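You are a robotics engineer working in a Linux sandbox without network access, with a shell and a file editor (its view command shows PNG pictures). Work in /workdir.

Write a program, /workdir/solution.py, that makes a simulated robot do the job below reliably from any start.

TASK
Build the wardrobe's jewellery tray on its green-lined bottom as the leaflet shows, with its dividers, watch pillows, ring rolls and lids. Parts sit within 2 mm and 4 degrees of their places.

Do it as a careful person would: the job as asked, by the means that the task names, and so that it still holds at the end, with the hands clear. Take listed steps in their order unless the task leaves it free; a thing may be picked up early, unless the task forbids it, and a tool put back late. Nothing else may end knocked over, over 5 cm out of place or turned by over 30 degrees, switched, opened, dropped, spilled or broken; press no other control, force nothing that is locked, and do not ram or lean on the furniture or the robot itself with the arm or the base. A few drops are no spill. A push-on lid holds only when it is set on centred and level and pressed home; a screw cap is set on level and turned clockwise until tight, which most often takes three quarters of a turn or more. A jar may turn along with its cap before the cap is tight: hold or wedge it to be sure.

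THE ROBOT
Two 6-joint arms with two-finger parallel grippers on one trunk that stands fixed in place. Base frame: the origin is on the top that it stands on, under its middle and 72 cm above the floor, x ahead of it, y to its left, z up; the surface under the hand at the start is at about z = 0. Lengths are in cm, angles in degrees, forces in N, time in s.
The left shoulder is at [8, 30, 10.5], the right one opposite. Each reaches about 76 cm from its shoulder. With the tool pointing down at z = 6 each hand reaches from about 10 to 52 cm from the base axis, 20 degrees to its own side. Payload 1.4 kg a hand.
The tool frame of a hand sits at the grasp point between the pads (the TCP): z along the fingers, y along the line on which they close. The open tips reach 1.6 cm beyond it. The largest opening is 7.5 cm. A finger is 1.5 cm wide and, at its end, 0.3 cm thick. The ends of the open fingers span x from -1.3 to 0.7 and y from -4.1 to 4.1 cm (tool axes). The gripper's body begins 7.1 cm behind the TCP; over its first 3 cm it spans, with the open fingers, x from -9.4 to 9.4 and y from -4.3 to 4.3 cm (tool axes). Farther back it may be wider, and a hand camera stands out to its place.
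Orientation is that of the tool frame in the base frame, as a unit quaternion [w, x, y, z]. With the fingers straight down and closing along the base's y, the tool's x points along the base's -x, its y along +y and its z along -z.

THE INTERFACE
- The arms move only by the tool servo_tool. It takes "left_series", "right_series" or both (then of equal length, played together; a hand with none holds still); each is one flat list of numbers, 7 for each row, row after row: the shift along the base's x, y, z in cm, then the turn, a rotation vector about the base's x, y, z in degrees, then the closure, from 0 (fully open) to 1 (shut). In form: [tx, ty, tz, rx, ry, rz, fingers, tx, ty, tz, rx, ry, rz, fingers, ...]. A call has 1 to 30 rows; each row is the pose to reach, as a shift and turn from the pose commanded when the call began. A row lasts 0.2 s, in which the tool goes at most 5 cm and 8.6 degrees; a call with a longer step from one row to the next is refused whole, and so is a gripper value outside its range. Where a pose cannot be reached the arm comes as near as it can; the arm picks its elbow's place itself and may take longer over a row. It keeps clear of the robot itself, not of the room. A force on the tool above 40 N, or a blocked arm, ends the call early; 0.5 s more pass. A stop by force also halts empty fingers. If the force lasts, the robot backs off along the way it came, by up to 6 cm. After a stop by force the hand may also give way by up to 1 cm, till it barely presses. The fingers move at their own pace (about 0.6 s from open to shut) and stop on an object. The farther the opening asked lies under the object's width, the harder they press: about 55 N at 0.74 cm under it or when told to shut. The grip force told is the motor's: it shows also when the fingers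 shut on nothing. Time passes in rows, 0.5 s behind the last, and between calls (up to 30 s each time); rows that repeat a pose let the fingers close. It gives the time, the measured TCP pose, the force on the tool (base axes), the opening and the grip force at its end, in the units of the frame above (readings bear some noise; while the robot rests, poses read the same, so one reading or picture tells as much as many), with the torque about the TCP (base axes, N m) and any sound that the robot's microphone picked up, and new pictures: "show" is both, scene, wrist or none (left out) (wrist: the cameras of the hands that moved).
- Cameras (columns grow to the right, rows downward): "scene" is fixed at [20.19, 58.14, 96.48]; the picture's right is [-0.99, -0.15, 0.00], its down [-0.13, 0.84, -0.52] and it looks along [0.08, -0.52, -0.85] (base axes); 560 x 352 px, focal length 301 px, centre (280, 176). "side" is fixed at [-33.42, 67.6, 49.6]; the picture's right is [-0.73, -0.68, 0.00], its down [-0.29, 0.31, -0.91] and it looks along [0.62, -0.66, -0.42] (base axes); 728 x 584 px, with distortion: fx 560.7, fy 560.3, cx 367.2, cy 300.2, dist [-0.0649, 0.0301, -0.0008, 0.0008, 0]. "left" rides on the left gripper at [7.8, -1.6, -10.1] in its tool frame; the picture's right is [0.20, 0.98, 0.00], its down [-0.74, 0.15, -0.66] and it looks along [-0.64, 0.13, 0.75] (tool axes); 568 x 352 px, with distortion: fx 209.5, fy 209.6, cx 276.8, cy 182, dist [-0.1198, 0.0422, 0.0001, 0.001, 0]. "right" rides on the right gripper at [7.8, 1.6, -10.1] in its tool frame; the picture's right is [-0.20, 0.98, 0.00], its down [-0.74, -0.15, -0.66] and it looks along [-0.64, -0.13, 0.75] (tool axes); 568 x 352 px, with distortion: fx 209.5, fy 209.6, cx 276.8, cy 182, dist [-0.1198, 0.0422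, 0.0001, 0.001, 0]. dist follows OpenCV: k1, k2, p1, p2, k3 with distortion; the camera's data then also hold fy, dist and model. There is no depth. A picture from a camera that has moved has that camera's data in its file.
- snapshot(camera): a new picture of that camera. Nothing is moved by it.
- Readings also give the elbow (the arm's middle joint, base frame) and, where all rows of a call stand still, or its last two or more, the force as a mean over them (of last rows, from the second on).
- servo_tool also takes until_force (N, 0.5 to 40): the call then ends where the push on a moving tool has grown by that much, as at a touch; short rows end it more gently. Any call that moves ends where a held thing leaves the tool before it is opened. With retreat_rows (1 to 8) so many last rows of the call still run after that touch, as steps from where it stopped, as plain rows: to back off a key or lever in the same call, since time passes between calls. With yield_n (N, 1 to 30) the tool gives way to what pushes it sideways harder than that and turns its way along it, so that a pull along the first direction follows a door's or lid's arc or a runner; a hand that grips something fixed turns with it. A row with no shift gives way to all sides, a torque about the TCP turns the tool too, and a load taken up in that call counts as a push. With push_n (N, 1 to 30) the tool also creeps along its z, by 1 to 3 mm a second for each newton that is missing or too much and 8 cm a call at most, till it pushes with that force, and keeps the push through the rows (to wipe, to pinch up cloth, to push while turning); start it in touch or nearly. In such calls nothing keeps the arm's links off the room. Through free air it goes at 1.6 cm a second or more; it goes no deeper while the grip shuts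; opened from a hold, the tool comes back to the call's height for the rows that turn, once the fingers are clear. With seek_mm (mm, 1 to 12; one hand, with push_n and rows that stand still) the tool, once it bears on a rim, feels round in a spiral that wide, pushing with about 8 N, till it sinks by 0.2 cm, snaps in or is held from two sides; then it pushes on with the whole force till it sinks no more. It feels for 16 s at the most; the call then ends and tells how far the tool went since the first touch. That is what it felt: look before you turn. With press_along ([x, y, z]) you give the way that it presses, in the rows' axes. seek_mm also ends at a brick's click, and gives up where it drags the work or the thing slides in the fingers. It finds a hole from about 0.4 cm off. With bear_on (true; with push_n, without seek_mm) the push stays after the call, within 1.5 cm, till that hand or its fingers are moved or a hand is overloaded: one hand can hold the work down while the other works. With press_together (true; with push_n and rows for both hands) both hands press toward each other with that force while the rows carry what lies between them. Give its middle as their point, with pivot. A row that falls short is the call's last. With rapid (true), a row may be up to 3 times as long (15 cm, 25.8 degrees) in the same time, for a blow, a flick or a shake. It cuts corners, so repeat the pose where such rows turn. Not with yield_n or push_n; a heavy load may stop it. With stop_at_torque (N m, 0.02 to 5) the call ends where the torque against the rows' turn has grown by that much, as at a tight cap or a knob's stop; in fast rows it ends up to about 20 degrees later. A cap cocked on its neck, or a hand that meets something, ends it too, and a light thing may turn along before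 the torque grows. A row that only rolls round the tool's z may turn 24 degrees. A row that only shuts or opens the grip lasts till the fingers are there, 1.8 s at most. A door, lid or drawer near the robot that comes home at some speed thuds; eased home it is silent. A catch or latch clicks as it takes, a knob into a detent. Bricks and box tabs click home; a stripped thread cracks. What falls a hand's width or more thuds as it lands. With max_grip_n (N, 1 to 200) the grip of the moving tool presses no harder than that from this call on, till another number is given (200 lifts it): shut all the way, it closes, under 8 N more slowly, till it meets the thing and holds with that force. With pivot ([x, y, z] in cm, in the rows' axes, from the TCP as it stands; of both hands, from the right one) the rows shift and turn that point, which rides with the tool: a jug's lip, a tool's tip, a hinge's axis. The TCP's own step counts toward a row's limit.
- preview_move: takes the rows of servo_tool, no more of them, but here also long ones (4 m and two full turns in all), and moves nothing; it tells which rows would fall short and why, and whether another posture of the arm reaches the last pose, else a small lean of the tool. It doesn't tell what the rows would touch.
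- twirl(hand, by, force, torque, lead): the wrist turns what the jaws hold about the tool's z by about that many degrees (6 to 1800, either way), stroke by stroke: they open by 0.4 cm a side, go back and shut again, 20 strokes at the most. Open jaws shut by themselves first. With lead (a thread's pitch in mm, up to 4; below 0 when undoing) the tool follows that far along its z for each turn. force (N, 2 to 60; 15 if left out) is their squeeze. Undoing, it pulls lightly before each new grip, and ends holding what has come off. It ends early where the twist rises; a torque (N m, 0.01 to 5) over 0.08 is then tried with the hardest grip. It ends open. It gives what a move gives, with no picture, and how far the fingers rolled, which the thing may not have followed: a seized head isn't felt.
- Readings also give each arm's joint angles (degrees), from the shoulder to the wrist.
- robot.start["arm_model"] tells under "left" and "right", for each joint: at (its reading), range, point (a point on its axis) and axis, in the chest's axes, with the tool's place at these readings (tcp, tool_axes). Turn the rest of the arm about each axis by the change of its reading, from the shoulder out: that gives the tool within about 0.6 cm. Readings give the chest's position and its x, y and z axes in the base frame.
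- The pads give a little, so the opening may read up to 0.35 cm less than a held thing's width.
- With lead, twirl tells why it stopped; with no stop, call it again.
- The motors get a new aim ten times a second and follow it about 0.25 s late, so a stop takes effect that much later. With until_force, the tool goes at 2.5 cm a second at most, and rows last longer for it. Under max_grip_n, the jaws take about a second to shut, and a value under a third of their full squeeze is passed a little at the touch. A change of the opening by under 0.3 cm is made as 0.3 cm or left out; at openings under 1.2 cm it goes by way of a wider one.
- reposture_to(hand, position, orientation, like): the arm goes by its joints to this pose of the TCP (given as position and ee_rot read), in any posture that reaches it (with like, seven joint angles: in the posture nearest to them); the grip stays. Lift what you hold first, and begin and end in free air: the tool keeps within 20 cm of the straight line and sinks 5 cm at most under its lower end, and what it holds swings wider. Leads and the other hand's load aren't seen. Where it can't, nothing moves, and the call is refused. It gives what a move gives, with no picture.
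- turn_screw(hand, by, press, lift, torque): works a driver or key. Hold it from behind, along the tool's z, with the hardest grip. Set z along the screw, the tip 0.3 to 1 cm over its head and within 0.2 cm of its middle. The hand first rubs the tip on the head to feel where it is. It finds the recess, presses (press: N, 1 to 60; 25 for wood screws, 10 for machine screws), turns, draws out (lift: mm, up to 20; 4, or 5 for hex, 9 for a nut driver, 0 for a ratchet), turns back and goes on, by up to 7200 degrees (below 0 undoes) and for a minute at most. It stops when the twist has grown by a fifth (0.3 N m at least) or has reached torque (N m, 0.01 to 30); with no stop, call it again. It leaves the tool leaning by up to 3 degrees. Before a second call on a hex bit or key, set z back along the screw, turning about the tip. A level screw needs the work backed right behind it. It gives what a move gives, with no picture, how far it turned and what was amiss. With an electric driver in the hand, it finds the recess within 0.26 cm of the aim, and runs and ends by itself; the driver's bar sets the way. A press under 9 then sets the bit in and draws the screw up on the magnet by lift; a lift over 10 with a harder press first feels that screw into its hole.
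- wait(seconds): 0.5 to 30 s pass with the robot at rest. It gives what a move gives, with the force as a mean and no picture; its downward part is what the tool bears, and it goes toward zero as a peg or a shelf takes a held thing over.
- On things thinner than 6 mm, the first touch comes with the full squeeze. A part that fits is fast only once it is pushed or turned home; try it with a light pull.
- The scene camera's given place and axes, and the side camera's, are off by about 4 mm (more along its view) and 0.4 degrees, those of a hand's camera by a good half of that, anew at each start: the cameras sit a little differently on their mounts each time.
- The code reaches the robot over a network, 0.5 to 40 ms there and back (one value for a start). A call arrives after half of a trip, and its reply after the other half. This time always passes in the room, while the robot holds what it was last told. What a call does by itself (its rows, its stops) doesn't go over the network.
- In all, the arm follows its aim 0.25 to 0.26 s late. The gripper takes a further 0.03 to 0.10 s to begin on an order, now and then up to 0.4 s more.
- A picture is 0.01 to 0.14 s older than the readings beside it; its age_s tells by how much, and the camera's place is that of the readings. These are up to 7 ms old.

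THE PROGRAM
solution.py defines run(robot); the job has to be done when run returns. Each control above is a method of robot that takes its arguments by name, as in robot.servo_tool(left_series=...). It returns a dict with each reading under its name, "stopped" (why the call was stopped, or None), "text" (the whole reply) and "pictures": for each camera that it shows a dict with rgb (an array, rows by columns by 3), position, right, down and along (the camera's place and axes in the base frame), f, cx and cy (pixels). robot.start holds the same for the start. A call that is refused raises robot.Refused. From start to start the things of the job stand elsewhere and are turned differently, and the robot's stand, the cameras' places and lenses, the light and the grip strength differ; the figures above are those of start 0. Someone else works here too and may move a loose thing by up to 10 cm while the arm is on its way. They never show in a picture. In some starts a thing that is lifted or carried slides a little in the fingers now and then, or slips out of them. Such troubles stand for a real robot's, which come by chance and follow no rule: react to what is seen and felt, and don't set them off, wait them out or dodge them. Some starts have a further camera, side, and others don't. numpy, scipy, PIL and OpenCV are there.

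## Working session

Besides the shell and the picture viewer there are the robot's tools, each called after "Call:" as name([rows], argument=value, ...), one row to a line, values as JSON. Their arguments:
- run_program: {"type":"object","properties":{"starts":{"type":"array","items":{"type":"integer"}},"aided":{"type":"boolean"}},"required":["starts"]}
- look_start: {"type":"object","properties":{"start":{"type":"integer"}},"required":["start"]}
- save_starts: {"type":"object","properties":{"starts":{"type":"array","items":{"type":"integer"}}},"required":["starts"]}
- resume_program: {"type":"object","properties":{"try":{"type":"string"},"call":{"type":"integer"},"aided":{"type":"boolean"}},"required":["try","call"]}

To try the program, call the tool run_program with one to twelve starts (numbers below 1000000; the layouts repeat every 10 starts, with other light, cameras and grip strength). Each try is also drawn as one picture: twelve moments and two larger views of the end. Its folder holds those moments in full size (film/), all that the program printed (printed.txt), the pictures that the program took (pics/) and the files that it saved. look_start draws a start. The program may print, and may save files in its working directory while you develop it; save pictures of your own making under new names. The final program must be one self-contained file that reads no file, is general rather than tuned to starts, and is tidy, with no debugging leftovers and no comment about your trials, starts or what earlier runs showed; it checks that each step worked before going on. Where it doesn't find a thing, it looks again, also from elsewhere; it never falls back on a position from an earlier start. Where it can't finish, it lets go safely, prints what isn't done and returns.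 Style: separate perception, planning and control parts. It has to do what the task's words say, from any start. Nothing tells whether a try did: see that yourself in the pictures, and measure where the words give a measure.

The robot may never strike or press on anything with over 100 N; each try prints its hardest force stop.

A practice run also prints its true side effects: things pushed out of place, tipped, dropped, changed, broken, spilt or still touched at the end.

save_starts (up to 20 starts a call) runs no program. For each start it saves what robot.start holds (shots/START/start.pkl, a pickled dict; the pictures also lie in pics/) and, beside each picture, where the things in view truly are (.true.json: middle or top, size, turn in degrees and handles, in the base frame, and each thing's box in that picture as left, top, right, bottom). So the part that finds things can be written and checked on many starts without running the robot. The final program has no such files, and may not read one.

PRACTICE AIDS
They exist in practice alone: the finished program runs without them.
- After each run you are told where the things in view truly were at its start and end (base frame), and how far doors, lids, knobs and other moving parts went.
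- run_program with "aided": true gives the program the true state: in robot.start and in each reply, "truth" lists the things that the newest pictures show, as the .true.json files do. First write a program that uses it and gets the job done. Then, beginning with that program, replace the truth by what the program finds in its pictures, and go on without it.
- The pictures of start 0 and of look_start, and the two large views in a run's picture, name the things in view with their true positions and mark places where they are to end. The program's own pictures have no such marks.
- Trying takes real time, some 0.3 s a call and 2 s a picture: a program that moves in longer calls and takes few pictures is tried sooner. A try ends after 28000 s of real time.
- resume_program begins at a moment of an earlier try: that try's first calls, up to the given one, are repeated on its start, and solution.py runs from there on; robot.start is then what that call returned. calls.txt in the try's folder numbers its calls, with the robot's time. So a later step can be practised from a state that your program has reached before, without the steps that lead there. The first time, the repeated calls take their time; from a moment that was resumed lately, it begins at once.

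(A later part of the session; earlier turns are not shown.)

View /workdir/tmp/a.png

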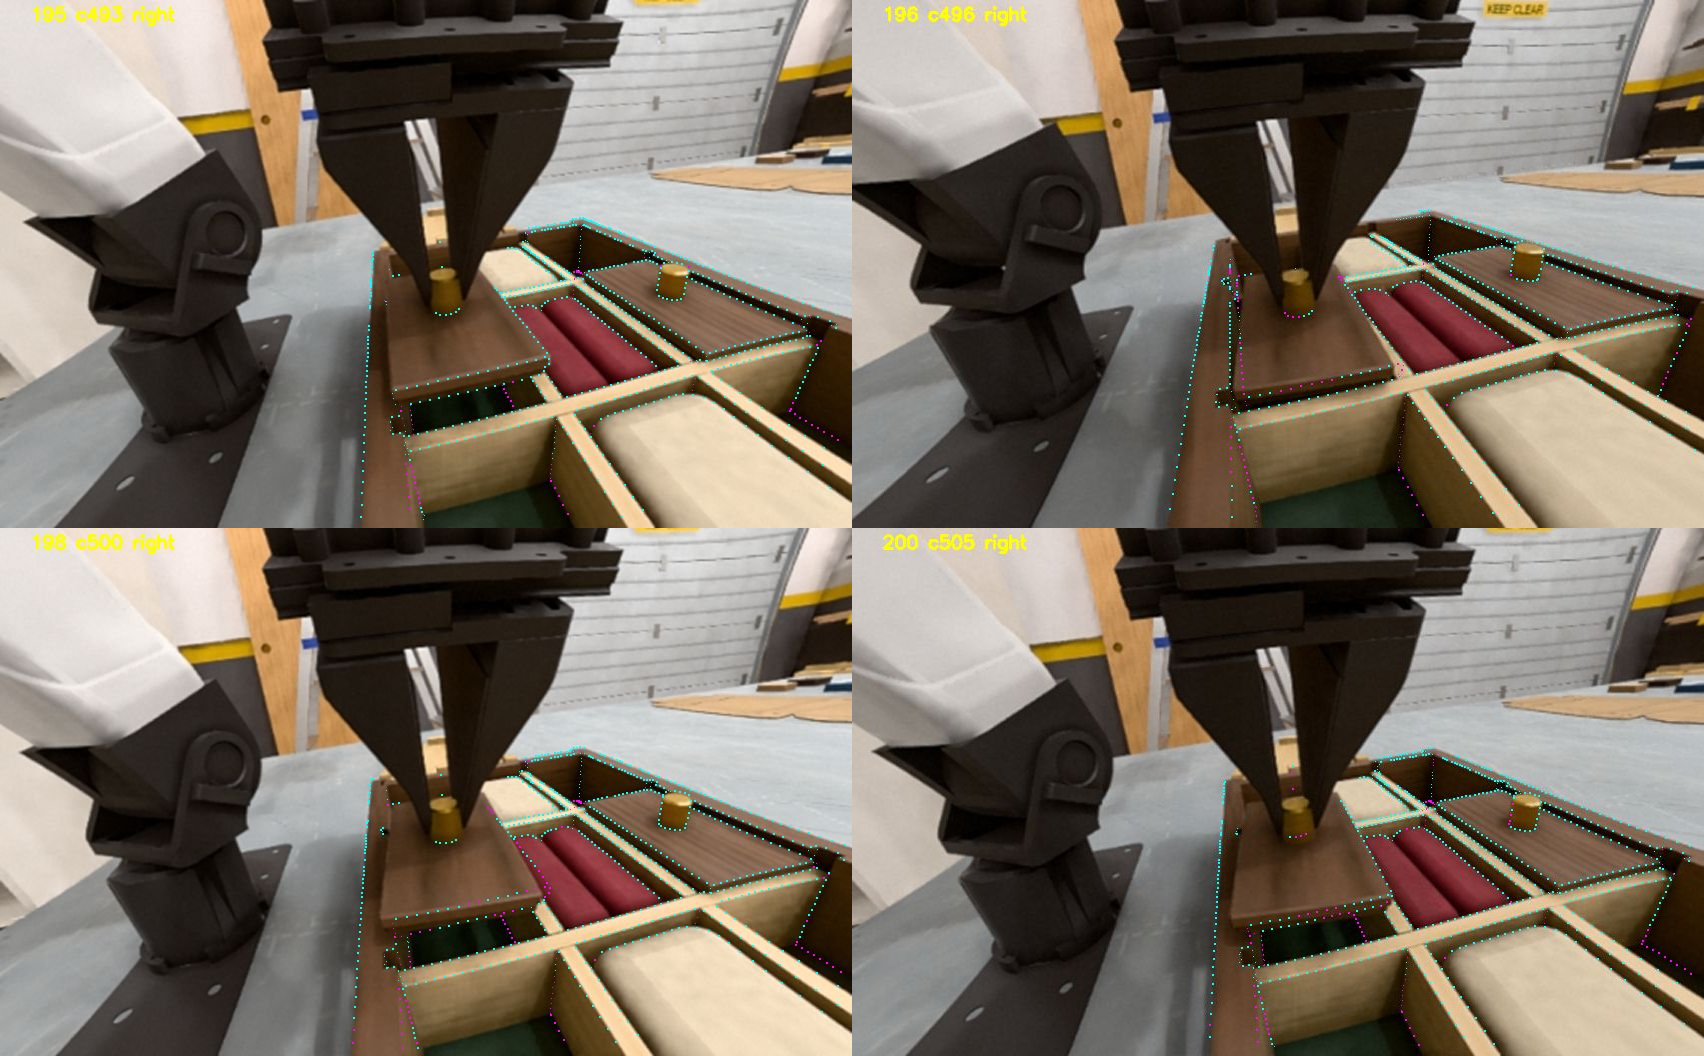

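```bash
cd /workdir && wc -l src/* && cat dev/hooks.py && cat build.py
```

```text
   115 src/00_head.py
   223 src/10_kit.py
   126 src/20_arm_model.py
   232 src/30_pictures.py
   458 src/35_tracker.py
   396 src/40_finder.py
   173 src/50_planner.py
   326 src/55_route.py
   202 src/60_arm.py
   229 src/65_fitting.py
   378 src/70_job.py
  2858 total

# ---- development hooks
import pickle, time, os, sys, traceback
np.set_printoptions(linewidth=200,precision=2,suppress=True)
DEV=SimpleNamespace(calls=0,t=0,log=open('log.txt','w',buffering=1),views=0,t0=time.time(),truth=None,rec=[],last=None,builder=None,truths=[],tag='')
def note(*a):
    print('[%d|%d|%.0f]'%(DEV.calls,DEV.views,DEV.t),*[(' '.join('%.2f'%v for v in x.ravel()) if isinstance(x,np.ndarray) else '%.2f'%x if isinstance(x,float) else x) for x in a],file=DEV.log)
class Spy:
    def __init__(s,r): s.r=r; s.start=r.start; s.Refused=r.Refused
    def __getattr__(s,n):
        f=getattr(s.r,n)
        def g(**k):
            DEV.calls+=1; rep=f(**k); DEV.t=rep.get('t',DEV.t)
            if 't' in rep and 'left_position' in rep: DEV.last=rep
            if rep.get('truth'): DEV.truth=rep['truth']; DEV.truths.append((DEV.calls,DEV.tag,k.get('camera'),rep['truth']))
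            if rep.get('stopped') or any(w in rep['text'] for w in ('out of reach','thud','sound','heard')): note('REPLY',rep.get('stopped'),'|',*[l[:160] for l in rep['text'].split('\n') if any(w in l for w in ('out of reach','thud','sound','heard'))])
            return rep
        return g
def wrap(cls,name,before=None,after=None):
    f=getattr(cls,name)
    def g(s,*a,**k):
        if before: before(s,*a,**k)
        r=f(s,*a,**k)
        if after: after(s,r,*a,**k)
        return r
    setattr(cls,name,g)
def truth_error(b):
    c=[(norm(np.array(t['centre'])-b.middle),t) for t in DEV.truth or [] if NAMES.get(t['name'])==b.kind]
    if not c: return '-'
    d,t=min(c,key=lambda x:x[0]); return 'T(%.1f %.1f %.1f tilt %s)'%(*(np.array(t['centre'])-b.middle),t['tilt'])
def viewed(tr,view,camera,picture):
    DEV.views+=1; view.number=DEV.views; view.raw=camera,picture,view.stance
wrap(Tracker,'view',after=viewed)
def save_view(view):
    os.makedirs('v',exist_ok=True); im=np.ascontiguousarray(draw(view,1.5)[...,::-1])
    cv2.putText(im,'%d c%d %s'%(view.number,DEV.calls,view.camera),(30,20),0,.6,(0,255,255),2); cv2.imwrite('v/%03d.jpg'%view.number,im,[1,80])
def observed(tr,sup,view):
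    DEV.rec.append(sup); save_view(view)
wrap(Tracker,'observe',after=observed)
def refitting(tr,view,body,amounts): DEV.rec=[]; DEV.was=body.value
def refitted(tr,sup,view,body,amounts):
    d=difference(body.value,DEV.was)
    note('  view',view.camera,short(body.kind),'H' if body.is_held else '',*['%d/%.2f,%d/%.2f'%s[body] for s in DEV.rec],'moved %.2f %.1f'%(norm(d[:3]),norm(d[3:])),truth_error(body),'|',*['%s%.1f'%(short(b.kind),s.share) for b,s in sup.items() if s.expected>12 and b is not body and s.share<.6])
wrap(Tracker,'refit',refitting,refitted)
class P(pickle.Pickler):
    def persistent_id(s,o):
        if isinstance(o,Spy): return 'robot'
        if isinstance(o,Shape): return next((k for k,v in SHAPES.items() if v is o),None)
        if isinstance(o,type) and globals().get(o.__name__) is o and o.__module__==Tracker.__module__: return 'class:'+o.__name__
class U(pickle.Unpickler):
    def persistent_load(s,k): return DEV.robot if k=='robot' else globals()[k[6:]] if k.startswith('class:') else SHAPES[k]
def dump(name,thing):
    os.makedirs('cp',exist_ok=True)
    with open('cp/%s.pkl'%name,'wb') as f: P(f).dump(thing)
def checkpoint(b):
    dump('%04d'%DEV.calls,(b,DEV.calls,DEV.views)); note('CHECKPOINT %.0fs'%(time.time()-DEV.t0))
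def restore(path):
    b,DEV.calls,DEV.views=U(open(path,'rb')).load(); b.scout.surveyed=True; return b
def show_truth(b):
    tray=b.tracker.tray
    for t in DEV.truth or []:
        c=np.array(t['centre']); k=NAMES.get(t['name'])
        if k in KIT and norm(c-tray.middle)<16: note('   true',k,apply(inv(tray.pose),c),'yaw %.1f'%((t['yaw']-heading(tray.pose)+45)%90-45),'tilt',t['tilt'])
def stock(tr): return ['%s%s(%.0f,%.0f,%.1f)%s'%('' if b.known else 'LOST:',short(b.kind),*b.middle,'' if is_upright(b.pose) else '~') for b in tr.stock if b.place is None]
wrap(Builder,'step',checkpoint)
wrap(Builder,'recover',lambda s:(checkpoint(s),note('RECOVER')),lambda s,r:note('FOUND',*stock(s.tracker)))
wrap(Scout,'survey',after=lambda s,r:(s.first_views.clear(),note('FOUND',*stock(s.tracker))))
wrap(Builder,'clear_away',after=lambda s,r:(s.scout.fixed_views(),placed(s,r,None,None)))
wrap(Builder,'take',lambda s,side,body,g:note('TAKE',body.kind,side,body.middle,g.use,'tilt %d'%np.degrees(np.arccos(-(body.pose@g.pose)[2,2])),'at',g.pose[:3,3]))
wrap(Builder,'stand',lambda s,arm,spot:note('STAND',spot[:3,3],heading(spot)))
wrap(Builder,'hand_over',lambda s,arm,offer,g:note('PASS',offer[:3,3],g.use))
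wrap(Builder,'put_aside',lambda s,arm:note('ASIDE',arm.load.kind))
wrap(Builder,'pull_tray',lambda s,*a:note('PULL',s.tracker.tray.middle),lambda s,r,*a:note('PULLED',s.tracker.tray.middle,heading(s.tracker.tray.pose)))
wrap(Arm,'close_on',after=lambda s,r,b,g:note('  gripped',s.hand.opening))
for _n in ('start_near_end','start_far_end','push_home'): wrap(BoardFitting,_n,after=lambda s,r,k,_n=_n:note(' ',_n,k,s.depths(),'ok' if r else 'AGAIN'))
wrap(BlockFitting,'lower',after=lambda s,r,k:note('  lower',k,s.height(),'ok' if r else 'AGAIN'))
wrap(Fitting,'finish',lambda s,*a:note('  RELEASE',s.body.kind,difference(inv(s.tracker.tray.pose)@s.body.pose,s.seat)))
def placed(s,r,arm,seat):
    note('PLACED',*['%s %.2f %s;'%(short(b.kind),norm(difference(b.value,b.place if b.place is not None else seat)[:3]),seat_error(b)) for b in s.tracker.bodies if b.parent is s.tracker.tray][-14:])
def seat_error(b):
    """true error of the part nearest to b, in the true tray frame"""
    tr=[t for t in DEV.truth or [] if NAMES.get(t['name'])==BOTTOM]; c=[(norm(np.array(t['centre'])-b.middle),i,t) for i,t in enumerate(DEV.truth or []) if NAMES.get(t['name'])==b.kind]
    if not tr or not c: return '?'
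    t=min(c)[2]; T=flat(*tr[0]['centre'][:2],tr[0]['centre'][2]-.9,tr[0]['yaw']); p=apply(inv(T),t['centre'])
    e=min((p-apply(P,b.shape.middle) for P in PLACES[b.kind]),key=norm)
    return 'ok' if norm(e)<.22 and t['tilt']<3 else 'E(%.1f %.1f %.1f tilt %s)'%(*e,t['tilt'])
wrap(Builder,'inspect',after=lambda s,r,arm,body:placed(s,r,arm,body.value))
wrap(Builder,'press',lambda s,b:note('PRESS',b.kind),lambda s,r,b:placed(s,r,None,b.value) if b.kind in CUSHIONS else 0)
wrap(Arm,'ease_to',after=lambda s,r,T,*a,**k:note('  press',(inv(s.tracker.tray.pose)@s.hand.pose)[2,3]-FINGERTIP) if s.opening==0 and not s.load and k.get('touching') else 0)
wrap(Trouble,'__init__',lambda s,*a:note('TROUBLE',*a))
def guarded(cls,name):
    f=getattr(cls,name)
    def g(s,*a):
        try: return f(s,*a)
        except Trouble: raise
        except Exception: note('CRASH',traceback.format_exc()[-1200:]); raise
    setattr(cls,name,g)
guarded(Scout,'survey'); guarded(Builder,'step'); guarded(Builder,'recover')
wrap(Finder,'sift',lambda s,views,least:dump('search%04d_%d'%(DEV.calls,len(views)),(s,[v.raw for v in views],DEV.truth)) if not os.path.exists('cp/search%04d_%d.pkl'%(DEV.calls,len(views))) else 0,lambda s,r,views,least:note('  sift',len(views),*['%s%s%.2f/%d'%('' if b.known else 'LOST:',short(b.kind),b.support.share,b.support.expected) for b in s.tracker.stock if hasattr(b,'support') and (not b.known or b.support.share<.7 and b.support.expected>5)]))
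def led(s,r,poses,touching=True):
    if VERBOSE: note('    lead',len(poses),'T' if touching else '','dq',s.hand.joints-s.posture(),'q',*s.hand.joints.round().astype(int),'F',*np.round(DEV.last[s.side+'_wrist_force']).astype(int),'w',s.hand.opening)
wrap(Arm,'lead',after=led)
wrap(BoardFitting,'note_far_end_on_rim',lambda s:note('  RIM',s.depths()))
wrap(Arm,'would_pass',after=lambda s,r,*a:note('  PREVIEW',r))

def tagged(t): DEV.tag=t
wrap(Fitting,'arrive',lambda s,T:tagged('fit '+s.body.kind))
wrap(Fitting,'finish',after=lambda s,r,*a:tagged('released '+s.body.kind))
wrap(Builder,'press',lambda s,b:tagged('before press '+b.kind),lambda s,r,b:(tagged('pressed '+b.kind),s.arms['right' if s.arms['left'].is_parked() else 'left'].view()))
wrap(Builder,'take',lambda s,side,body,g:tagged('take '+body.kind))
wrap(Builder,'clear_away',lambda s:tagged('end'),lambda s,r:pickle.dump(DEV.truths,open('truths.pkl','wb')))
wrap(Finder,'turn_right',after=lambda s,r,b,v:note('    evidence',short(b.kind),b.evidence-b.evidence[0],'TURNED' if r else ''))
wrap(Builder,'shove',lambda s,side,body,touch,step:note('SHOVE',body.kind,side,body.middle,'by',step))
import sys,glob; sys.path.insert(0,'/workdir')
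src=''.join(open(f).read() for f in sorted(glob.glob('/workdir/src/[0-9]*.py')))
if len(sys.argv)>1:
    from tools import truth
    keep=('name','centre','yaw','tilt','foot_top_z')
    src+='\nALLTRUE=%r\n'%{s:[{k:t[k] for k in keep} for t in truth(s)+truth(s+10)] for s in range(10)}
    src+='RESUME=%r\n'%(sys.argv[2] if len(sys.argv)>2 else None)
    src+=open('/workdir/dev/aid.py').read()+open('/workdir/dev/hooks.py').read()+open('/workdir/dev/%s.py'%sys.argv[1]).read()
compile(src,'solution.py','exec'); open('/workdir/solution.py','w').write(src)
```

```bash
cd /workdir && cat src/35_tracker.py
```

```text
# ======================================================================================
# Perception: tracking the things, the hands and the cameras in one Kalman filter
# ======================================================================================

class Frame:
    """A pose that is estimated relative to its parent's."""

    def __init__(self, tracker, value, spread, parent=None):
        self.value, self.parent = value, parent
        self.slot = tracker.enrol(self, spread)

    def moved(self, value, step):
        return nudge(value, step)

    @property
    def pose(self):
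        return self.parent.pose @ self.value if self.parent else self.value

    def jacobian(self, size):
        """The frame's twist about the base origin for a change of each state."""
        J = self.parent.jacobian(size) if self.parent else np.zeros((6, size))
        axes = self.parent.pose[:3, :3] if self.parent else np.eye(3)
        J[:, self.slot] += screws(axes, self.pose[:3, 3])
        return J


class Body(Frame):
    """A thing in the room."""

    def __init__(self, tracker, kind):
        super().__init__(tracker, np.eye(4), np.zeros(6))
        self.kind, self.shape = kind, SHAPES[kind]
        self.known, self.place = False, None
        self.evidence = np.zeros(4)     # for each way round that a board may be

    @property
    def middle(self):
        return apply(self.pose, self.shape.middle)

    @property
    def is_held(self):
        return isinstance(self.parent, Hand)

    @property
    def length_axis(self):
        """The direction of its length, or of the tray's if it is part of that."""
        return (self.parent if isinstance(self.parent, Body) else self).pose[:3, X]

    def includes(self, other):
        return self in (other, other.parent)


class Hand(Frame):
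    """Where a tool truly is: the motors' readings, corrected by errors that are estimated."""
    BASE, OFFSET, SAG, PLAY = slice(0, 6), slice(6, 12), slice(12, 15), slice(15, 21)
    PLAY_SPREAD = np.array([.13, .07, .07, .08, .1, .12])

    def __init__(self, tracker, start, side):
        spread = np.r_[1, 1, .4, .8, .8, .8, [2] * 6, [.6] * 3, self.PLAY_SPREAD]
        super().__init__(tracker, np.zeros(len(spread)), spread)
        self.side, self.chain = side, Chain(start, side)
        self.joints = self.chain.inverse(read_pose(start, side))
        self.opening = start[side + '_gripper_width']

    def moved(self, value, step):
        return value + step

    def levers(self, q):
        """How far the hand's weight is out from each pitch joint, in arm lengths."""
        links = self.chain.links(q * (0, 1, 1, 1, 1, 1))
        weight = links[5][..., X, 3] + 3 * links[5][..., X, Z]
        return np.stack([weight - link[..., X, 3] for link in links[1:4]], -1) / 30

    def bend(self, q):
        """How far the joints lie from their readings, but for their play."""
        return self.value[self.OFFSET] + (self.value[self.SAG] * self.levers(q)) @ np.eye(6)[1:4]

    def stand(self):
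        """How the whole arm is displaced."""
        return nudge(pose(self.chain.base), self.value[self.BASE]) @ pose(-self.chain.base)

    def true_joints(self):
        return self.joints + self.bend(self.joints) + self.value[self.PLAY]

    @property
    def pose(self):
        return self.stand() @ self.chain.forward(self.true_joints())

    def readings_for(self, poses):
        """The joint readings at which the tool truly has these poses."""
        q = self.chain.inverse(inv(self.stand()) @ poses)
        return q - self.bend(q - self.value[self.OFFSET])

    def pose_at(self, q):
        """The true tool pose at joint readings."""
        return self.stand() @ self.chain.forward(q + self.bend(q))

    def balls_at(self, q):
        return apply(self.stand(), self.chain.balls(q + self.bend(q)))

    def jacobian(self, size):
        links = self.stand() @ np.array(self.chain.links(self.true_joints())[:6])
        axes = links[range(6), :3, (Z, Y, Y, Y, X, Z)] * np.array([-1, 1, 1, 1, -1, -1])[:, None]
        joints = np.c_[np.radians(np.cross(links[:, :3, 3], axes)), axes].T
        J = np.zeros((6, size))
        J[:, self.slot] = np.c_[screws(np.eye(3), links[0, :3, 3]), joints,
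                                joints[:, 1:4] * self.levers(self.joints), joints]
        return J


class Support(namedtuple('Support', 'expected share expected_along share_along')):
    """How many edge points of a body a view should show and the share that it does; and the
    same for those points that tell where it is along its length."""

    @property
    def poor(self):
        return self.share < .35 or self.expected_along > 8 and self.share_along < .2

    @property
    def good(self):
        return self.share > .7 and (self.expected_along < 8 or self.share_along > .45)


def support_of(edges, index, axis):
    worth = edges.worth * (edges.owner == index)
    along = worth * ((edges.slopes @ axis) ** 2 > .3 * (edges.slopes ** 2).sum(1))
    return Support(*[v for w in (worth, along)
                     for v in (w.sum(), w @ edges.met / (w.sum() + 1e-9))])


def pooled(supports):
    counts, shares = np.array(supports).reshape(-1, 2, 2).T
    return Support(*np.c_[counts.sum(1), (counts * shares).sum(1) / (counts.sum(1) + 1e-9)].ravel())


def joint_support(support, body):
    """The support of a body together with the parts that are in it."""
    return pooled([seen for part, seen in support.items() if body.includes(part)])


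def best_shift(scores, start, basis, rng):
    """The mix of the basis' columns, each with a unit prior, that moves edge points from
    their start offsets onto the best scores. Narrows down a cloud of random mixes."""
    rows, middle = np.arange(len(scores))[:, None], scores.shape[1] // 2
    cloud = 1.4 * rng.normal(size=(basis.shape[1], 1500))
    sizes = norm(basis, axis=0) / np.sqrt(len(scores)) + 1e-6
    for blur in np.geomspace(max(1, .3 * norm(sizes)), .8, 4):
        width = int(6 * blur)
        bell = np.exp(-.5 * (np.arange(-width, width + 1) / (2 * blur)) ** 2)
        smooth = ndimage.grey_dilation(np.log(scores + 1e-3), structure=np.log(bell)[None])
        where = np.rint(middle + 2 * (start[:, None] + basis @ cloud)).astype(int)
        merit = np.exp(smooth)[rows, np.clip(where, 0, 2 * middle)].sum(0) \
            / np.sqrt(len(scores)) - .15 * (cloud ** 2).sum(0)
        elite = cloud[:, np.argsort(-merit)[:30]]
        spread = np.minimum(.6, .7 * blur / sizes)[:, None]
        cloud = np.c_[elite, np.tile(elite, 20) + spread * rng.normal(size=(len(elite), 600))]
    return elite[:, 0]


class Tracker:
    """Fits the models of all things to the edges in each new picture."""

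    def __init__(self, start):
        self.covariance, self.frames = np.zeros((0, 0)), []
        self.stock = [Body(self, kind) for kind in SHAPES for _ in range(1 + (kind in PLACES))]
        self.hands = {side: Hand(self, start, side) for side in SIDES}
        self.cameras, self.lenses, self.whites = {}, {}, {}
        for name, picture in start['pictures'].items():
            if name in SIDES:
                mount = inv(read_pose(start, name)) @ camera_pose(picture)
                self.cameras[name] = Frame(self, mount, [.2] * 3 + [.25] * 3, self.hands[name])
                lens = self.lenses[name] = View(picture, [])
                lens.pose = np.eye(4)
                lens.hide(alone(gripper_shape(name, FULL_OPENING), inv(mount)))
            else:
                self.cameras[name] = Frame(self, camera_pose(picture), [.5] * 3 + [.35] * 3)

    @property
    def size(self):
        return len(self.covariance)

    @property
    def bodies(self):
        """The things whose places are known."""
        return [body for body in self.stock if body.known and getattr(body.parent, 'known', True)]

    @property
    def resting(self):
        return [body for body in self.bodies if not body.is_held]

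    def all(self, kind):
        return [body for body in self.bodies if body.kind == kind]

    @property
    def tray(self):
        return next(body for body in self.stock if body.kind == BOTTOM)

    def whole(self, kind):
        """The shape of a kind of thing; the tray's with the parts that are in it."""
        parts = [body for body in self.stock if body.parent is self.tray and kind == BOTTOM]
        more = [Solid(apply(part.value, solid.cloud), solid.material)
                for part in parts for solid in part.shape.solids]
        return Shape(SHAPES[kind].solids + more) if more else SHAPES[kind]

    def held_by(self, side):
        return next((body for body in self.bodies if body.parent is self.hands[side]), None)

    def lost(self, *kinds):
        return [body for body in self.stock if body.kind in kinds and not body.known]

    def enrol(self, frame, spread):
        slot = slice(self.size, self.size + len(spread))
        self.frames.append(frame)
        self.covariance = np.pad(self.covariance, (0, len(spread)))
        self.loosen(slot, spread)
        return slot

    def loosen(self, slot, spread):
        """Adds doubt to some states."""
        self.covariance[slot, slot] += np.diag(np.square(spread, dtype=float))

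    def forget(self, slot, spread):
        """Drops all that was known of some states."""
        self.covariance[slot, :] = self.covariance[:, slot] = 0
        self.loosen(slot, spread)

    def put(self, body, value, spread, parent=None):
        """Starts anew from a guess at a body's pose."""
        body.value, body.parent, body.known, body.evidence = value, parent, True, np.zeros(4)
        self.forget(body.slot, spread)

    def lose(self, body):
        """Takes a body as gone from where it was."""
        body.value, body.parent, body.place, body.known = body.pose, None, None, False

    def attach(self, body, parent, spread):
        """Lets a body move with another frame from now on, or with none."""
        old, T = body.jacobian(self.size), body.pose
        body.parent, body.value = parent, inv(parent.pose) @ T if parent else T
        carried = body.jacobian(self.size)
        own = carried[:, body.slot].copy()
        carried[:, body.slot] = 0
        change = np.eye(self.size)
        change[body.slot] = np.linalg.solve(own, old - carried)
        self.covariance = change @ self.covariance @ change.T
        self.loosen(body.slot, spread)

    def seat_of(self, body):
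        """The seat in which a resting body lies, or None."""
        if self.tray.known and body.kind in PLACES:
            return seat_of(body.kind, inv(self.tray.pose) @ body.pose)
        return None

    def note_places(self):
        """Takes the parts that lie in a seat as belonging to the tray, and no others."""
        for body in self.resting:
            if self.tray.known and body.kind in PLACES:
                body.place = self.seat_of(body)
                self.attach(body, None if body.place is None else self.tray, np.zeros(6))
                if body.place is not None and body.kind in IN_GROOVES:
                    along = (inv(body.place) @ body.value)[X, 3]
                    body.value = body.value @ shift(np.clip(along, -.15, .15) - along)

    def unsettle(self, body, amount, slide=1):
        """Adds the doubt that a thing has moved: where it rests, or along the pads that hold it,
        in which it may swing and slide."""
        if body.is_held:
            swing = np.r_[np.radians(np.cross((0, 1, 0), body.value[:3, 3])), 0, 1, 0]
            ways = np.c_[np.eye(6)[:, (X, Z)] * (2 * slide, slide), 6 * swing]
            self.covariance[body.slot, body.slot] += amount ** 2 * ways @ ways.T
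            self.loosen(body.slot, amount * np.array([0, .2, 0, 8, 0, 4]) * (body.kind in CUSHIONS))
        else:
            level = (1, 1, 1, 5, 5, 5) if body.parent else (1, 1, .05, .7, .7, 6)
            self.loosen(body.slot, amount * np.array(level))

    def follow(self, reply, loaded=False):
        """Takes in the readings after a move."""
        self.assume({side: (hand.chain.inverse(read_pose(reply, side)),
                            reply[side + '_gripper_width'])
                     for side, hand in self.hands.items()}, loaded)

    def stance(self):
        return {side: (hand.joints, hand.opening) for side, hand in self.hands.items()}

    def assume(self, stance, loaded=False):
        """Sets the joints and openings of both hands; each move adds doubt."""
        for side, hand in self.hands.items():
            travel = np.abs(stance[side][0] - hand.joints).max()
            hand.joints, hand.opening = stance[side]
            if travel > .1:
                offset, play = (slice(hand.slot.start + part.start, hand.slot.start + part.stop)
                                for part in (hand.OFFSET, hand.PLAY))
                self.loosen(offset, np.full(6, .012 * np.sqrt(travel)))
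                self.forget(play, hand.PLAY_SPREAD * (2.5 if loaded else 1))
                hand.value[hand.PLAY] = 0

    def relative_rows(self, body, other, points, directions):
        """How points of a body move along directions against another frame, for each state."""
        J = body.jacobian(self.size) - (other.jacobian(self.size) if other else 0)
        return np.c_[directions, np.radians(np.cross(points, directions))] @ J

    def constrain(self, body, other, points, axis, level, spread):
        """Takes in that points of a body lie at a level on an axis of another frame."""
        frame = other.pose if other else np.eye(4)
        points = apply(body.pose, points)
        J = self.relative_rows(body, other, points, np.tile(frame[:3, axis], (len(points), 1)))
        error = apply(inv(frame), points)[:, axis] - level
        gain = self.covariance @ J.T @ inv(J @ self.covariance @ J.T + spread ** 2 * np.eye(len(J)))
        self.set_state(self.state(), -gain @ error)
        self.covariance -= gain @ J @ self.covariance

    def state(self):
        return [frame.value for frame in self.frames]

    def set_state(self, state, step):
        for frame, value in zip(self.frames, state):
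            frame.value = frame.moved(value, step[frame.slot])

    def scene(self, camera, bodies):
        """Some bodies, then the robot as it stands."""
        things, balls = [(body.shape, body.pose) for body in bodies], []
        for side, hand in self.hands.items():
            things.append((gripper_shape(side, hand.opening), hand.pose))
            arm = np.c_[hand.balls_at(hand.joints), BALL_RADII]
            balls.append(arm[LINK_BALLS[:, 0] < 3] if side == camera else arm)
        return Scene(things, np.vstack(balls + [MAST_BALLS]))

    def view(self, camera, picture):
        view = View(picture, self.whites.setdefault(camera, []))
        view.camera, view.pose, view.stance = camera, self.cameras[camera].pose, self.stance()
        self.mask(view)
        return view

    def mask(self, view):
        """Marks what the robot and its loads hide in a view."""
        view.robot = self.scene(view.camera, [body for body in self.bodies if body.is_held])
        view.hide(view.robot)

    def linearise(self, view):
        """The edges to expect in a view, and how each state would move them, in pixels."""
        camera = self.cameras[view.camera]
        view.pose = camera.pose
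        edges = expected_edges(view, self.scene(view.camera, self.bodies), len(self.bodies))
        if edges is None:
            return None, None
        edges.slopes, J = view.slopes(edges), np.zeros((len(edges.uv), self.size))
        for index, body in enumerate(self.bodies):
            if (own := edges.owner == index).any():
                J[own] = self.relative_rows(body, camera, edges.point[own], edges.slopes[own])
        return edges, J

    def search(self, view):
        """A first step for a view: the camera and then each doubtful body is tried in many
        poses, and takes the one that meets the most edges."""
        step, rng = np.zeros(self.size), np.random.default_rng(0)
        edges, J = self.linearise(view)
        if edges is None:
            return step
        doubt = np.sqrt(np.maximum(((J @ self.covariance) * J).sum(1), 0))
        reach = int(np.clip(3 * np.percentile(doubt, 98), 3, 40))
        scores = edge_scores(view, edges, reach)[0].astype(np.float32)
        camera = self.cameras[view.camera]
        frames = [camera.parent] * bool(camera.parent) + [camera]
        groups = [(np.r_[tuple(f.slot for f in frames)], edges.worth > .5)]
        for body in self.bodies:
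            own = np.array([body.includes(part) for part in self.bodies])[edges.owner]
            groups.append((np.r_[body.slot], (edges.worth > .5) & own))
        for states, rows in groups:
            values, vectors = np.linalg.eigh(self.covariance[np.ix_(states, states)])
            root = vectors * np.sqrt(np.maximum(values, 0))
            if rows.sum() < 6:
                continue
            u, sizes, v = np.linalg.svd(J[rows][:, states] @ root, full_matrices=False)
            if norm(sizes) / np.sqrt(rows.sum()) > 1:
                best = best_shift(scores[rows], J[rows] @ step, (u * sizes)[:, :6], rng)
                step[states] += root @ v[:6].T @ best
        return step

    def observe(self, view):
        """Fits everything to a view. Tells for each body how many edge points should show
        and what share of them does."""
        for body in self.bodies:
            self.loosen(body.slot, [.004] * 3 + [.02] * 3)
        state, prior, step = self.state(), self.covariance, self.search(view)
        support = {body: Support(0, 0, 0, 0) for body in self.bodies}
        for reach in (4, 2.5, 2):
            self.set_state(state, step)
            edges, J = self.linearise(view)
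            if edges is None:
                self.set_state(state, 0 * step)
                return support
            scores, exact = edge_scores(view, edges, reach)
            best = np.arange(len(J)), (scores * np.exp(-.8 * (exact / reach) ** 2)).argmax(1)
            trust, target = scores[best], exact[best] + J @ step
            believed = np.array([reach > 2 or s.share > .35 for s in support.values()])[edges.owner]
            weight = trust * edges.worth * believed / (1 if view.camera in SIDES else 6)
            for tolerance in np.geomspace(.7 * reach, .7, 4):
                weighted = J.T * (weight / (1 + ((J @ step - target) / tolerance) ** 2) ** 2)
                gain = np.linalg.solve(np.eye(self.size) + prior @ (weighted @ J), prior)
                step = gain @ (weighted @ target)
            edges.met = np.minimum(1, 2 * trust) * np.exp(-.5 * (J @ step - target) ** 2)
            support = {body: support_of(edges, index, body.length_axis)
                       for index, body in enumerate(self.bodies)}
        self.set_state(state, step)
        self.covariance = (gain + gain.T) / 2
        for body, seen in support.items():
            if body.parent is None and body.kind != BOTTOM and seen.expected > 5:
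                self.loosen(body.slot, max(0, .75 - seen.share) * np.array([.6, .6, 0, 0, 0, 3]))
        view.pose, view.edges = self.cameras[view.camera].pose, edges
        return support

    def is_pierced(self, body):
        """Whether a held body would have slid so far that the fingertips are inside it."""
        tips = apply(inv(body.value), finger_points(body.parent.opening + 1) - (0, 0, .2))
        return any(solid.distance(tips).min() < 0 for solid in body.shape.solids)

    def refit(self, view, body, amounts, guesses=()):
        """Fits everything to a view, granting that one body has moved by ever greater amounts,
        and then that it lies in some other poses, for as long as it fits badly. Keeps the first
        fit that is about as good as any."""
        state, prior, fits = self.state(), self.covariance, []
        for value, amount in [(body.value, amount) for amount in amounts] \
                + [(guess, amounts[-1]) for guess in guesses]:
            self.set_state(state, np.zeros(self.size))
            self.covariance, body.value = prior.copy(), value
            self.unsettle(body, amount)
            support = self.observe(view)
            seen = joint_support(support, body)
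            wrong = seen.poor or body.is_held and self.is_pierced(body)
            merit = seen.share - .08 * len(fits) - .3 * wrong
            fits.append((merit, self.state(), self.covariance, support))
            if seen.good and not wrong:
                break
        _, state, self.covariance, support = max(fits, key=lambda fit: fit[0])
        self.set_state(state, np.zeros(self.size))
        view.pose = self.cameras[view.camera].pose
        return support

    def review(self, views):
        """Fits everything to earlier views, those that show the most first. Tells for each body
        how all of them together support it."""
        now, kept = self.stance(), self.covariance.copy()

        def worth(view):
            self.assume(view.stance)
            edges = self.linearise(view)[0]
            return view.camera not in SIDES, 0 if edges is None else edges.worth.sum()

        order, supports = sorted(views, key=worth, reverse=True), []
        self.covariance = kept
        for view in order:
            self.assume(view.stance)
            supports.append(self.observe(view))
            self.mask(view)
        self.assume(now)
        return {body: pooled([support[body] for support in supports]) for body in self.bodies}
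```

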